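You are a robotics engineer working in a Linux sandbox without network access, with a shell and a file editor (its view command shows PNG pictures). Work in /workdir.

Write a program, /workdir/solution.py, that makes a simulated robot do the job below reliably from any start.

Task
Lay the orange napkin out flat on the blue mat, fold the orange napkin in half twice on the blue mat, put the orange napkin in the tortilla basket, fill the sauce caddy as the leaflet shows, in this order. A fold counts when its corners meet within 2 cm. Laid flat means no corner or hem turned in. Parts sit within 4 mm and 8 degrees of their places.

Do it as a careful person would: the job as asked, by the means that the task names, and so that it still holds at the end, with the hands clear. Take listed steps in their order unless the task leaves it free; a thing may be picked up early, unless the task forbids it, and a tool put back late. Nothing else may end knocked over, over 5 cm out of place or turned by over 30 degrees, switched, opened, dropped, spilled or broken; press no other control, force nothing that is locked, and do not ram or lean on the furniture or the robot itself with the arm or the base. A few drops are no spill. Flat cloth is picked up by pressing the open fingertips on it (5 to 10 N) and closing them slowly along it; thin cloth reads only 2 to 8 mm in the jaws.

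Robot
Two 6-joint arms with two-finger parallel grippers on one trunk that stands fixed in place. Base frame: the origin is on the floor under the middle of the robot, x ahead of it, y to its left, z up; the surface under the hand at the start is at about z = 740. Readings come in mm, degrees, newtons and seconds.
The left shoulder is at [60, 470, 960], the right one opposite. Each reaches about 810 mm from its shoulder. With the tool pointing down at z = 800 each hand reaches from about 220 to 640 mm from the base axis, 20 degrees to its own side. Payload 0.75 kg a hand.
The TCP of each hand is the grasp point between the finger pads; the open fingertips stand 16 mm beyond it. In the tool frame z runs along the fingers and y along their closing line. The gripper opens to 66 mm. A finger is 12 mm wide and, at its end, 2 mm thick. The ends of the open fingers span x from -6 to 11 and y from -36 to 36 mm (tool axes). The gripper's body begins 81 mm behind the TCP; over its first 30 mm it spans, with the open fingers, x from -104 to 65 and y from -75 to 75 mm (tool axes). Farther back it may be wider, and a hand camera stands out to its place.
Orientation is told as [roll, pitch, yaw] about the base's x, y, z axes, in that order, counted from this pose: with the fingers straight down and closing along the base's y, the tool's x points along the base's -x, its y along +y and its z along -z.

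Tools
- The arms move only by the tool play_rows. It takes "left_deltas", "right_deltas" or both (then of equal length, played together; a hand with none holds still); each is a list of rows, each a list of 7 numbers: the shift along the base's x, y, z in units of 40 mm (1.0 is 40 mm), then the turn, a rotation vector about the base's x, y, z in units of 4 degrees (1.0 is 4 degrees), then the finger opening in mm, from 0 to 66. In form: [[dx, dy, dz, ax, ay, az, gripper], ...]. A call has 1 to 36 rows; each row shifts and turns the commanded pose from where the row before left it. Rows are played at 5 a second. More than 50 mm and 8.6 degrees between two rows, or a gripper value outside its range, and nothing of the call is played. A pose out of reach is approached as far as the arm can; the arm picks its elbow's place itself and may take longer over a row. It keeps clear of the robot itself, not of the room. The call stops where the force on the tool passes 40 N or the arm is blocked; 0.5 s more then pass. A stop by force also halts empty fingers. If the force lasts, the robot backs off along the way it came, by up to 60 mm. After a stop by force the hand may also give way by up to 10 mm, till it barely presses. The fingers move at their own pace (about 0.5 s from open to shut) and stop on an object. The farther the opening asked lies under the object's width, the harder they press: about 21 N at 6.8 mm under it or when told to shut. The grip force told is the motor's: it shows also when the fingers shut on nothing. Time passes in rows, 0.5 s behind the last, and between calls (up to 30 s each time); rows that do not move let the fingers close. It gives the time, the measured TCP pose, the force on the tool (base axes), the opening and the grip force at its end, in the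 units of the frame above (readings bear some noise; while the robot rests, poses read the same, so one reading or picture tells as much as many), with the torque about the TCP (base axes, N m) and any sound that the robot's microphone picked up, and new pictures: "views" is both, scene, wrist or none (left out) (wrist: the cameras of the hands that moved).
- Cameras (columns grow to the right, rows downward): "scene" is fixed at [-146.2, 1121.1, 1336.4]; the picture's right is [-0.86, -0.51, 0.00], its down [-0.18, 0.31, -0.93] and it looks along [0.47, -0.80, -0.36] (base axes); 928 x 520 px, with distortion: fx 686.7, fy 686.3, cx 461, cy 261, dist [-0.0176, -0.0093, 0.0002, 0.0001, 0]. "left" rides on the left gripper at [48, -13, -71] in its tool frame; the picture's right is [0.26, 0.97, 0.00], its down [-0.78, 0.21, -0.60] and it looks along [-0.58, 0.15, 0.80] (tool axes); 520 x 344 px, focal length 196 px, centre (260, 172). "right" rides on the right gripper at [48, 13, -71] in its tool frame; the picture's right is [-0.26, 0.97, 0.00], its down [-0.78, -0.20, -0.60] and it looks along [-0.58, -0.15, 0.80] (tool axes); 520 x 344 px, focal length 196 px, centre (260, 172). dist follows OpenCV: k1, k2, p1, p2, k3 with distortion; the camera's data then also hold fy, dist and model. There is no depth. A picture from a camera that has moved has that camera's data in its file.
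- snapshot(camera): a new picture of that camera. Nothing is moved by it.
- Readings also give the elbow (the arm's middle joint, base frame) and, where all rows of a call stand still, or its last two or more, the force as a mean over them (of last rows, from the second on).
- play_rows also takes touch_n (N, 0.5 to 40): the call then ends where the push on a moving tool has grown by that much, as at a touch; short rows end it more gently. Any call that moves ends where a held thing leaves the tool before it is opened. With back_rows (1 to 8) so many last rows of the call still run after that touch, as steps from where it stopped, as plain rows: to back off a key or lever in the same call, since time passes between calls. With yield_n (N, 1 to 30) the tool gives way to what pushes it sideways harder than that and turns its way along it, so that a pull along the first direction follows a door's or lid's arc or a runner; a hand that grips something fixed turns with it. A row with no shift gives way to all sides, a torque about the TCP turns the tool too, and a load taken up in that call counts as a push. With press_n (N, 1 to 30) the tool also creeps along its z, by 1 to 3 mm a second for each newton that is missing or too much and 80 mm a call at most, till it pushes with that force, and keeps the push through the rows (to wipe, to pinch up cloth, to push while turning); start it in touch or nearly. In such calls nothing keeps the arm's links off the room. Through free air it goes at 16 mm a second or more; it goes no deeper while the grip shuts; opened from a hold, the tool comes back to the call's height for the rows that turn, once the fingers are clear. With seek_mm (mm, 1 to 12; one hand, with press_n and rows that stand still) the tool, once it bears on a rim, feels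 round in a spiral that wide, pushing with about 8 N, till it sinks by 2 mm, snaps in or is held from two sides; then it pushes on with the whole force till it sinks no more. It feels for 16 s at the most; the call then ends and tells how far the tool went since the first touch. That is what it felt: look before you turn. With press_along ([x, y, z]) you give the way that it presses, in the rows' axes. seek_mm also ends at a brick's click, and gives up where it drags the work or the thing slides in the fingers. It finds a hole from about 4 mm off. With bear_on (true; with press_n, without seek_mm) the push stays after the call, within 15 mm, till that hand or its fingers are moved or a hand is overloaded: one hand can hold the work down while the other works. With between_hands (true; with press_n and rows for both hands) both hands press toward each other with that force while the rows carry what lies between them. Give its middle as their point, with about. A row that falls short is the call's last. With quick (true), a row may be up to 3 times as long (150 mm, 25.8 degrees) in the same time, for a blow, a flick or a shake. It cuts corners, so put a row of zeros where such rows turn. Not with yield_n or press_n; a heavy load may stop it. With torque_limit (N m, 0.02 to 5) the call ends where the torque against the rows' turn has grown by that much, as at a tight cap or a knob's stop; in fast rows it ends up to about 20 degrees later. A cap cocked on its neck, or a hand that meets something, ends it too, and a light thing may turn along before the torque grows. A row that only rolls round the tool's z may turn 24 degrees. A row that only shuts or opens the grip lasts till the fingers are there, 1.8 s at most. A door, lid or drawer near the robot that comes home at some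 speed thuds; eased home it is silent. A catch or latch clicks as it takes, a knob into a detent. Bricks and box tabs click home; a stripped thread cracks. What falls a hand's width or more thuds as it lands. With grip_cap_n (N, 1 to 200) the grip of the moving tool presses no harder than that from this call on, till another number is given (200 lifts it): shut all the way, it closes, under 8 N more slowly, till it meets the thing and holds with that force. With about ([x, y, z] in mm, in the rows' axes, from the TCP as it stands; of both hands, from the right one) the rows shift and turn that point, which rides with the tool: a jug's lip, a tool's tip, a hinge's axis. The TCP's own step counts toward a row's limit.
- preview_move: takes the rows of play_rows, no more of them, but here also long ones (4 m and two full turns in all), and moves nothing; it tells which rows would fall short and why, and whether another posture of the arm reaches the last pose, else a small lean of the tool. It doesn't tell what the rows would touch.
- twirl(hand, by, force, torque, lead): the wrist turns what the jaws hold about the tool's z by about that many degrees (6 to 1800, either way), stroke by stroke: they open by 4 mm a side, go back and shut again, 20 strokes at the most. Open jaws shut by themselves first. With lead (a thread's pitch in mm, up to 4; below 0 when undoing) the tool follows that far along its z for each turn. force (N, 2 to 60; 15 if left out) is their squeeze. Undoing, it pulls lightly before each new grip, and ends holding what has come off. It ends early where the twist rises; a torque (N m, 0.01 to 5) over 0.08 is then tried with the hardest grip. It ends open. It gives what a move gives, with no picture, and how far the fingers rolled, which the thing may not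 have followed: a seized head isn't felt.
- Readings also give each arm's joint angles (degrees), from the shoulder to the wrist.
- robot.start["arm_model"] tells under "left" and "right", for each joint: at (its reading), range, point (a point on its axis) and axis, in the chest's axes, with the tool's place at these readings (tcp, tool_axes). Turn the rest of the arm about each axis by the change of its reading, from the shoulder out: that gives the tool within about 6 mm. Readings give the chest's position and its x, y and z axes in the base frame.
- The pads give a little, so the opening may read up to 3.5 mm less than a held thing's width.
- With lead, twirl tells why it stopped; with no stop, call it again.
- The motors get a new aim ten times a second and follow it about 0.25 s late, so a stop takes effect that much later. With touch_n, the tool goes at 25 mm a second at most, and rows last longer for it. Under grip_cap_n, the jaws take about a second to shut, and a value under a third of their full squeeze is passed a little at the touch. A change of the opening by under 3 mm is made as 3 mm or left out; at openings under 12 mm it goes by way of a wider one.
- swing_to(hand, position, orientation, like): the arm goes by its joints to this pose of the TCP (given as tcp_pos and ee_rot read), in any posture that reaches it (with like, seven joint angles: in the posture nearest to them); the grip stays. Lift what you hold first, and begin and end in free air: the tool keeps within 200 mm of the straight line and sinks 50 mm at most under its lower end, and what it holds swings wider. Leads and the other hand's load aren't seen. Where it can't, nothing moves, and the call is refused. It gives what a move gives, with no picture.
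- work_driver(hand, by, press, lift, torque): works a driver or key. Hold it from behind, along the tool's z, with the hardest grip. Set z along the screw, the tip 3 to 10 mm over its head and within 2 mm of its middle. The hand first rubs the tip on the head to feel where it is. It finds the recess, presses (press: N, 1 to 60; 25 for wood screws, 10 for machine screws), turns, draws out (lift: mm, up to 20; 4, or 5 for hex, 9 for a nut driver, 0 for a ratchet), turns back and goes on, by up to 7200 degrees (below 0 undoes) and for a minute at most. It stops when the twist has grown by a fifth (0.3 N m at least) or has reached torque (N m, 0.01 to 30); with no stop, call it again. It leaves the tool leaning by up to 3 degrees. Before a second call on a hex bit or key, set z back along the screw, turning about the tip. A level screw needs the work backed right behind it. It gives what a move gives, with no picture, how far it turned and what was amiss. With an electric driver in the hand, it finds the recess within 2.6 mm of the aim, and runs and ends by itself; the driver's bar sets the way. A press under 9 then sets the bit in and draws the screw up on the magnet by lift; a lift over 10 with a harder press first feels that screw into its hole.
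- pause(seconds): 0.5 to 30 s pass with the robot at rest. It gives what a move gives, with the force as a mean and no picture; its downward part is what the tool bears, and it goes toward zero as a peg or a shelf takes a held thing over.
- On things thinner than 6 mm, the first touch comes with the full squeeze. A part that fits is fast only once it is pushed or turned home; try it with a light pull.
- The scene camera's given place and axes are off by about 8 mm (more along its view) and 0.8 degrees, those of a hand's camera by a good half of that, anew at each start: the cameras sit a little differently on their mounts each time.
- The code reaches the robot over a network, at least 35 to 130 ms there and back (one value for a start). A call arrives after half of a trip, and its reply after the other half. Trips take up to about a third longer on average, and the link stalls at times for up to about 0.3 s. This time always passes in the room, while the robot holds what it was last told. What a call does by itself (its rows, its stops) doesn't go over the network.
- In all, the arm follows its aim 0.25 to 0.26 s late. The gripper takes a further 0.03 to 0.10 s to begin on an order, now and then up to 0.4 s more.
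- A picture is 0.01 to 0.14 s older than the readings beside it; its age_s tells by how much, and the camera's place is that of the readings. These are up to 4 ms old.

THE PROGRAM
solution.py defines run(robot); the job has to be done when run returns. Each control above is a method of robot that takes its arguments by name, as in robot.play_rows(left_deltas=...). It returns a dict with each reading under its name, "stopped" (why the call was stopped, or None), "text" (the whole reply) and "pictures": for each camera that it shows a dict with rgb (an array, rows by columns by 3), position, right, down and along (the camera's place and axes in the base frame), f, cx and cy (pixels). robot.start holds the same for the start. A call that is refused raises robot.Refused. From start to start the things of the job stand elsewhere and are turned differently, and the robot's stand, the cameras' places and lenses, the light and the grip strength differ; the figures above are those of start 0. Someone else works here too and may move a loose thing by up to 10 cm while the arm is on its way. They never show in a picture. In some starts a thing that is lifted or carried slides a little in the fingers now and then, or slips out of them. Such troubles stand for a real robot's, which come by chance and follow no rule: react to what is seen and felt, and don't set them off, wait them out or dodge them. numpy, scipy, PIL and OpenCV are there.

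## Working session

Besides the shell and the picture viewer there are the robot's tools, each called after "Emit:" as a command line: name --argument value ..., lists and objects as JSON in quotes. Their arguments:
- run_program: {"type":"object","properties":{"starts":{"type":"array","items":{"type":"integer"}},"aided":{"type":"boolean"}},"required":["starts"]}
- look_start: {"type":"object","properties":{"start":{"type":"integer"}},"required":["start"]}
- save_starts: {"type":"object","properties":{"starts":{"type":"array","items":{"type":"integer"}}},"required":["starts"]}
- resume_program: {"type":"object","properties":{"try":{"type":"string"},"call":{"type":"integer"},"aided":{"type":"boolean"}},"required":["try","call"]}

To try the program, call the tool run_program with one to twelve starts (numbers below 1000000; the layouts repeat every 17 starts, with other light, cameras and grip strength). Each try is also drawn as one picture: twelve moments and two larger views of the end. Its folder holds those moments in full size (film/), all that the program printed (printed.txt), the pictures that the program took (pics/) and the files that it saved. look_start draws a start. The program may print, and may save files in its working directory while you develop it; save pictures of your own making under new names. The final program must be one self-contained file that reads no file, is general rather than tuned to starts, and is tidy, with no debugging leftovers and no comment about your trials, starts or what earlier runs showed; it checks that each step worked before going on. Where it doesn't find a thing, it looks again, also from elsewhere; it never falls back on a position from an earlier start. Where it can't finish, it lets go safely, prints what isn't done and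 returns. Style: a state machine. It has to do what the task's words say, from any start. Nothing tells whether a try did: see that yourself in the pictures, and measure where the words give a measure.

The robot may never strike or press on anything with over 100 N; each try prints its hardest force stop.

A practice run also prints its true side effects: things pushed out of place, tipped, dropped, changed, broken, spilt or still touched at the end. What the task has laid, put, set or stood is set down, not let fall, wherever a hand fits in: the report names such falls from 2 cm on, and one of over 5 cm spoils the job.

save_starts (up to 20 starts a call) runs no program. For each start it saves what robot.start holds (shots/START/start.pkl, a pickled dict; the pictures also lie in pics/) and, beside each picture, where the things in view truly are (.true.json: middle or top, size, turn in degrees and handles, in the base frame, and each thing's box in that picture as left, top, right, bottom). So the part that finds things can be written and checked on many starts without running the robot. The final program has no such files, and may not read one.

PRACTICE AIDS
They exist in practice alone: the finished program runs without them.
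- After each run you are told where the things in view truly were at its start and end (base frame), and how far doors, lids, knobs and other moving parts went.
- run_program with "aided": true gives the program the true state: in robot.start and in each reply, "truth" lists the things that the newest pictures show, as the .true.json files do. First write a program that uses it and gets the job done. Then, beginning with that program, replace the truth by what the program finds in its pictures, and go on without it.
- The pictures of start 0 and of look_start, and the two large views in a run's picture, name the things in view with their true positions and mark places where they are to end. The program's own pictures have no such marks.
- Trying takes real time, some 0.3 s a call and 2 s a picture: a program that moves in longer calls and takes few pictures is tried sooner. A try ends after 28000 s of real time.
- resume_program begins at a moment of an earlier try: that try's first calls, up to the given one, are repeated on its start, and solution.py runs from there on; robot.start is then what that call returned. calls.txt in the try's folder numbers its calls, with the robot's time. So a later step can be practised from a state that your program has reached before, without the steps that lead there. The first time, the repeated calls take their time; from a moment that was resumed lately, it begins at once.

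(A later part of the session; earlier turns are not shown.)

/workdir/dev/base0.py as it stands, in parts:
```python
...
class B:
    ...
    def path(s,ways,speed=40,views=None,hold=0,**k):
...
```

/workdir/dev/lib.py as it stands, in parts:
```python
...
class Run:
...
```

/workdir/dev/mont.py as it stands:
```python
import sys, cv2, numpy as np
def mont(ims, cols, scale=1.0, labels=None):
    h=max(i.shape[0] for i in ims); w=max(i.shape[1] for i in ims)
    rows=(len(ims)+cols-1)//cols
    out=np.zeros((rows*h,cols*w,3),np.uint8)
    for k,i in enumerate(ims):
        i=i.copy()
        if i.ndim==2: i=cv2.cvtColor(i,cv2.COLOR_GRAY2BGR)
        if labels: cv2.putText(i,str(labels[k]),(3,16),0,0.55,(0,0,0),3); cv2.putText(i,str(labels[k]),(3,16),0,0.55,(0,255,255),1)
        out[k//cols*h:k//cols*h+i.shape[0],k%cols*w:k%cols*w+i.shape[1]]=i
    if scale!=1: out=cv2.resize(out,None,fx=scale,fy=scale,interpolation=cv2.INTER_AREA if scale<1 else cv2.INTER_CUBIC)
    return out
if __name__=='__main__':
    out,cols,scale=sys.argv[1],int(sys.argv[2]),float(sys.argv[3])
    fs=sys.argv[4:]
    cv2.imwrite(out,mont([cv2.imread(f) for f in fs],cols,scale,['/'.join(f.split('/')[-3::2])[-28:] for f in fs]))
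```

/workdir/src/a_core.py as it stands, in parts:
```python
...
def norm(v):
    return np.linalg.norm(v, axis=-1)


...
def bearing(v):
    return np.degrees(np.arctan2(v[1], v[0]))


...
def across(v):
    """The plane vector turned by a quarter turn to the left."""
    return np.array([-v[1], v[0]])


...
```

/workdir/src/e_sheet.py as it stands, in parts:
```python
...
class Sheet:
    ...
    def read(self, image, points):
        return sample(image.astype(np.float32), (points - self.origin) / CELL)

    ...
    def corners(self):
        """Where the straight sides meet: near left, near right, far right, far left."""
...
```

```bash
cd /workdir; cat > dev/t61.py <<'E'
exec(open('/workdir/dev/lib.py').read())
for d in sorted(glob.glob('/workdir/runs/027_*')+glob.glob('/workdir/runs/037_*')) if len(sys.argv)<2 else sorted(glob.glob(f'/workdir/runs/{sys.argv[1]}_*')):
    r=Run(os.path.basename(d)); calls={n:(k,x) for n,name,k,x in r.L if name!='mark'}; out=[]
    for n,k in r.marks:
        if k['name']=='look': c0=r.corners[n]
        if k['name']=='pinch' and k['k']=='E' and k['n']==0 and k['F']>6 and k['_st']=='spread':
            i=norm(c0[:,:2]-k['_point']).argmin(); iw=k['_inward']; side={'l':'left','r':'right'}[k['s']]
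            if norm(c0[i,:2]-k['_point'])>32 or c0[i,2]>746: continue
            m=max(j for j in range(n) if j in calls and len(calls[j][0].get('left_deltas',[]))==15 and 'press_n' in calls[j][0])
            R0,t0=r.poses[m-1][side]; R1,t1=r.poses[m][side]; rl=lambda R:np.degrees(np.arcsin((R[:,1]*np.sign(R[:2,1]@iw))[2]))
            print(d[14:17],r.num,k['s'],'ok ' if k['_ok'] else 'BAD','op',k['op'],'roll',k['roll'],'rl %.0f>%.0f'%(rl(R0),rl(R1)),'in %.0f>%.0f'%((t0[:2]-c0[i,:2])@iw,(t1[:2]-c0[i,:2])@iw),'side %.0f'%abs((t1[:2]-c0[i,:2])@across(iw)),'z %.0f>%.0f'%(t0[2],t1[2]),'tilt %.0f'%np.degrees(np.arcsin(-R1[2,0])),t1[:2].round(),'iw%.0f'%bearing(iw))
E
python3 dev/t61.py
```

```text
027 35 l ok  op 38 roll 4 rl 4>5 in -4>-4 side 27 z 749>746 tilt 19 [573.  84.] iw-90
027 35 r ok  op 38 roll 4 rl 3>3 in 12>12 side 20 z 750>748 tilt 37 [337.  81.] iw-90
027 40 l ok  op 45 roll 4 rl 4>4 in 7>10 side 12 z 747>746 tilt 6 [418.  71.] iw7
027 40 r ok  op 45 roll 4 rl 3>5 in -18>-10 side 2 z 747>747 tilt 12 [ 444. -149.] iw7
027 40 l ok  op 45 roll 8 rl 8>3 in 8>8 side 12 z 750>748 tilt 25 [594.  76.] iw-85
027 40 r ok  op 45 roll 8 rl 8>-1 in 11>6 side 2 z 751>749 tilt 18 [346.  53.] iw-85
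027 40 r ok  op 38 roll 5 rl 5>-2 in 9>4 side 11 z 751>751 tilt 31 [337.  77.] iw-89
027 41 r ok  op 38 roll 8 rl 8>-0 in -3>-2 side 4 z 749>747 tilt 24 [ 462. -106.] iw-21
027 44 l ok  op 38 roll 5 rl 4>0 in 8>14 side 6 z 746>746 tilt 19 [522. 103.] iw-29
027 44 r ok  op 38 roll 5 rl 5>-1 in 8>8 side 23 z 748>747 tilt 25 [441. -28.] iw-29
027 44 l ok  op 45 roll 5 rl 5>-1 in 9>11 side 6 z 747>745 tilt 12 [341. 114.] iw-8
027 44 r ok  op 45 roll 5 rl 5>-1 in 2>3 side 22 z 746>746 tilt 13 [316. -91.] iw-8
027 44 r ok  op 38 roll 8 rl 7>-1 in 9>5 side 21 z 750>747 tilt 37 [308. 108.] iw-95
027 48 l ok  op 38 roll 4 rl 4>4 in 7>4 side 14 z 747>744 tilt 0 [383.  57.] iw25
027 50 r ok  op 45 roll 8 rl 8>0 in 21>20 side 18 z 749>744 tilt 13 [ 585. -132.] iw82
037 51 l ok  op 38 roll 5 rl 5>-1 in 12>10 side 3 z 747>746 tilt 13 [383.  20.] iw52
037 51 l BAD op 38 roll 5 rl 5>-0 in 8>10 side 2 z 747>745 tilt 7 [534.  90.] iw-83
037 51 r ok  op 38 roll 5 rl 5>-3 in -12>-17 side 27 z 747>745 tilt 7 [297.  68.] iw-83
037 51 l BAD op 38 roll 5 rl 5>-1 in 11>12 side 11 z 747>744 tilt 0 [287.  80.] iw9
037 51 l ok  op 38 roll 5 rl 5>-1 in 1>1 side 8 z 747>744 tilt 1 [303.  88.] iw3
037 51 r ok  op 38 roll 5 rl 5>-1 in 13>13 side 13 z 747>746 tilt -0 [ 318. -175.] iw3
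037 51 l ok  op 38 roll 5 rl 5>-2 in 11>6 side 27 z 748>748 tilt 8 [342. -51.] iw61
037 51 r ok  op 38 roll 5 rl 5>-0 in 18>19 side 10 z 747>744 tilt -0 [ 356. -168.] iw2
037 52 l BAD op 38 roll 5 rl 5>-1 in 12>9 side 18 z 745>745 tilt 7 [401. -12.] iw39
037 53 r BAD op 38 roll 5 rl 5>-1 in 3>3 side 11 z 747>747 tilt 18 [ 349. -125.] iw7
037 53 r BAD op 38 roll 5 rl 5>-0 in 6>8 side 9 z 746>745 tilt 7 [ 554. -117.] iw91
037 53 l ok  op 38 roll 5 rl 5>0 in -2>4 side 10 z 749>746 tilt 13 [507. 103.] iw-21
037 53 r ok  op 38 roll 5 rl 5>-1 in 3>3 side 10 z 748>746 tilt 12 [421. -84.] iw-21
037 54 l ok  op 38 roll 5 rl 5>0 in 10>13 side 8 z 746>745 tilt 0 [559. 136.] iw-52
037 54 r ok  op 38 roll 5 rl 5>-1 in -4>-10 side 4 z 746>743 tilt 0 [373.   6.] iw-52
037 54 l BAD op 38 roll 5 rl 4>-3 in 5>-2 side 18 z 752>745 tilt 25 [ 305. -106.] iw77
037 54 r ok  op 38 roll 5 rl 5>-0 in 0>4 side 10 z 745>744 tilt 1 [ 546. -153.] iw77
037 54 l ok  op 38 roll 5 rl 5>-1 in 7>10 side 11 z 748>743 tilt 0 [330. 116.] iw1
037 54 r ok  op 38 roll 5 rl 5>-0 in 5>11 side 11 z 746>743 tilt -0 [ 341. -148.] iw1
037 55 l ok  op 38 roll 5 rl 5>-0 in -3>1 side 6 z 748>747 tilt 24 [462.  99.] iw-20
037 55 l BAD op 38 roll 5 rl 5>-2 in 13>9 side 14 z 746>745 tilt 7 [346. -39.] iw61
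037 55 l ok  op 38 roll 5 rl 5>-1 in -8>-7 side 25 z 747>747 tilt 19 [377.   5.] iw5
037 55 r ok  op 38 roll 5 rl 5>-1 in 6>8 side 25 z 748>745 tilt 19 [ 389. -165.] iw5
037 55 r ok  op 38 roll 5 rl 5>-0 in 8>9 side 20 z 746>744 tilt 0 [ 300. -108.] iw-11
037 56 r ok  op 38 roll 5 rl 5>-3 in 13>5 side 18 z 749>746 tilt 31 [386.  93.] iw-84
037 56 l BAD op 38 roll 5 rl 5>-1 in 3>5 side 13 z 747>744 tilt 0 [301.  86.] iw4
037 56 r BAD op 38 roll 5 rl 5>-1 in 3>5 side 11 z 747>744 tilt -0 [ 319. -177.] iw4
037 56 l ok  op 38 roll 5 rl 5>-1 in 5>6 side 12 z 746>745 tilt 0 [300.  86.] iw5
037 56 r BAD op 38 roll 5 rl 5>-1 in 5>7 side 10 z 746>743 tilt -0 [ 319. -179.] iw5
037 56 r ok  op 38 roll 5 rl 5>-3 in 12>2 side 14 z 749>746 tilt 25 [306.  98.] iw-89
037 56 l ok  op 38 roll 5 rl 5>-1 in 7>9 side 9 z 747>744 tilt 1 [373. 121.] iw2
037 56 r ok  op 38 roll 5 rl 5>-1 in 3>4 side 14 z 747>743 tilt 6 [ 375. -121.] iw2
037 56 r ok  op 38 roll 5 rl 4>-3 in 6>0 side 13 z 750>746 tilt 32 [287. 132.] iw-90
037 56 l ok  op 38 roll 5 rl 5>-1 in 3>3 side 12 z 747>746 tilt 0 [496. 101.] iw-90
037 56 r BAD op 38 roll 5 rl 4>-3 in 11>4 side 7 z 766>766 tilt 19 [231. 104.] iw-90
```

```bash
cd /workdir; python3 dev/t54.py 037 2>&1 | cut -c1-220; grep -h "== landed\|== aim\|== state to=fold\|== pinch.*k=N.*op=4[45]\|== pinch.*op=5" runs/037_start5[1-5]/dev.txt | awk '/state/{printf "\n%s ",$3; p=1} /aim|landed/{$1="";printf "%s;",$0}' | cut -c1-330
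```

```text
51 104 23.5 l [-61.0, -20.5, 33.0, 74.0] gap 54 delta -11.5 -> top short +12 | r [-68.0, -28.5, 23.5, 64.0] gap 52 delta -2.8 -> top short -6
51 242 34.0 l [-60.0, -21.0, 32.0, 73.0] gap 53 delta -0.2 -> top short -4 | r [-52.5, -11.5, 31.5, 71.5] gap 43 delta -4.8 -> top short +12
52 186 23.5 l [-69.5, -30.5, 21.0, 60.0] gap 52 delta -0.5 -> top short -14 | r [-67.5, -28.5, 24.0, 63.0] gap 52 delta -3.0 -> top short +0
53 102 34.0 l [-85.0, -50.5, -11.0, 43.0, 84.5] gap 54 delta -10.8 -> top short +16 | r [-60.5, -20.5, 32.0, 71.0] gap 52 delta -0.5 -> top short -9
54 148 34.0 l [-60.5, -20.0, 31.5, 71.0] gap 52 delta -0.5 -> top short -5 | r [-58.5, -20.0, 33.0, 73.5] gap 53 delta -1.2 -> top short -14
55 132 34.0 l [-50.5, -11.5, 40.5, 79.5] gap 52 delta -9.2 -> top short +8 | r [-50.0, -10.5, 41.0, 84.5] gap 52 delta -10.0 -> top short +17

to=fold_once  aim s=l off=1.5 deep=2.3; aim s=r off=3.0 deep=-0.0; landed l=[-0.0,0.2] r=[-1.6,2.1]; landed r=[-1.1,-0.3];
to=fold_once  aim s=l off=1.5 deep=0.8; aim s=r off=0.5 deep=2.0; landed l=[0.5,-0.0] r=[-1.9,0.3]; landed r=[-1.1,3.4];
to=fold_once  aim s=l off=4.5 deep=2.6; aim s=r off=2.0 deep=2.1; landed l=[1.6,3.1] r=[-2.7,1.2]; landed l=[-1.2,-1.4] r=[4.3,0.3];
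to=fold_twice  aim s=r off=1.0 deep=0.0; landed l=[0.6,-1.1] r=[1.4,1.8]; landed l=[-1.2,-0.2];
to=fold_once  aim s=l off=3.0 deep=0.5; aim s=r off=-3.0 deep=-1.5; landed l=[2.2,1.1] r=[-1.8,1.5]; landed l=[-1.4,1.3] r=[-0.7,0.9];
to=fold_once  aim s=l off=2.0 deep=0.0; aim s=r off=0.0 deep=-2.0; landed l=[-0.8,2.2] r=[-2.0,1.6]; landed r=[1.6,0.4];
to=fold_twice  aim s=l off=-3.0 deep=-4.0; aim s=r off=-3.5 deep=0.0; landed l=[0.8,0.9] r=[-0.9,-0.2]; landed l=[-1.3,1.8]; landed l=[-0.3,2.0];
to=fold_twice  aim s=l off=0.5 deep=-1.3; aim s=r off=-4.0 deep=0.0; landed l=[-4.5,-1.7] r=[0.1,2.7]; landed l=[1.2,1.8]; landed l=[-4.7,2.2]; landed l=[1.9,-0.8]; landed l=[-1.7,0.8]; landed l=[0.1,0.0];
to=fold_once  aim s=l off=-1.5 deep=-2.0; aim s=r off=-1.5 deep=-2.0; landed l=[1.2,-0.8] r=[-0.6,2.3];
to=fold_twice  aim s=l off=-2.0 deep=2.8; aim s=r off=-1.5 deep=0.0; landed l=[-0.6,0.0] r=[-3.2,-0.1]; landed r=[3.7,0.9];
```

```bash
cd /workdir; grep -h -B1 "== state to=fold_once" runs/037_start5[1-5]/dev.txt | grep look | cut -c1-250; python3 dev/tops.py 037 51#101,239 52#183 53#99 54#145 55#129 half=175 res=1.0 cols=3
```

```text
== look st=spread area=97.2 sides=[297.0,295.0,293.0,295.0] blunt=[4.3,2.7,1.1,8.6] hem=[1.0,1.0,1.0,1.0,1.0,1.0,1.0,1.0] C[[548,-163,743],[253,-162,743],[256,132,743],[539,120,747]] P[283,283,294,295,402,415] o0.99
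== look st=spread area=93.9 sides=[285.1,296.1,285.1,291.7] blunt=[2.1,4.8,2.0,0.4] hem=[1.0,1.0,1.0,1.0,1.0,1.0,1.0,1.0] C[[259,136,750],[256,-155,745],[545,-160,746],[550,123,743]] P[283,289,291,291,405,412] o0.94
== look st=spread area=96.5 sides=[293.8,294.9,293.9,294.4] blunt=[4.3,3.8,0.6,8.2] hem=[1.0,1.0,1.0,1.0,1.0,1.0,1.0,1.0] C[[579,120,751],[557,-165,743],[264,-142,748],[285,149,746]] P[286,292,294,295,410,415] o0.98
== look st=spread area=95.7 sides=[290.6,299.5,287.1,292.2] blunt=[2.8,2.0,10.0,4.8] hem=[1.0,1.0,1.0,1.0,1.0,1.0,0.9,1.0] C[[270,-132,756],[554,-146,750],[579,130,751],[298,159,743]] P[277,282,284,292,398,405] o0.97
== look st=spread area=94.7 sides=[287.0,293.2,286.2,293.0] blunt=[2.7,2.9,2.0,2.1] hem=[1.0,1.0,1.0,1.0,1.0,1.0,1.0,1.0] C[[261,-162,751],[261,125,748],[549,127,743],[551,-161,753]] P[287,288,288,290,407,408] o0.95
== look st=spread area=96.0 sides=[281.7,298.3,293.0,296.4] blunt=[6.3,8.0,4.9,1.3] hem=[1.0,1.0,0.9,1.0,1.0,1.0,1.0,1.0] C[[261,113,749],[262,-160,759],[552,-173,752],[553,114,743]] P[273,287,290,292,400,408] o0.98
```

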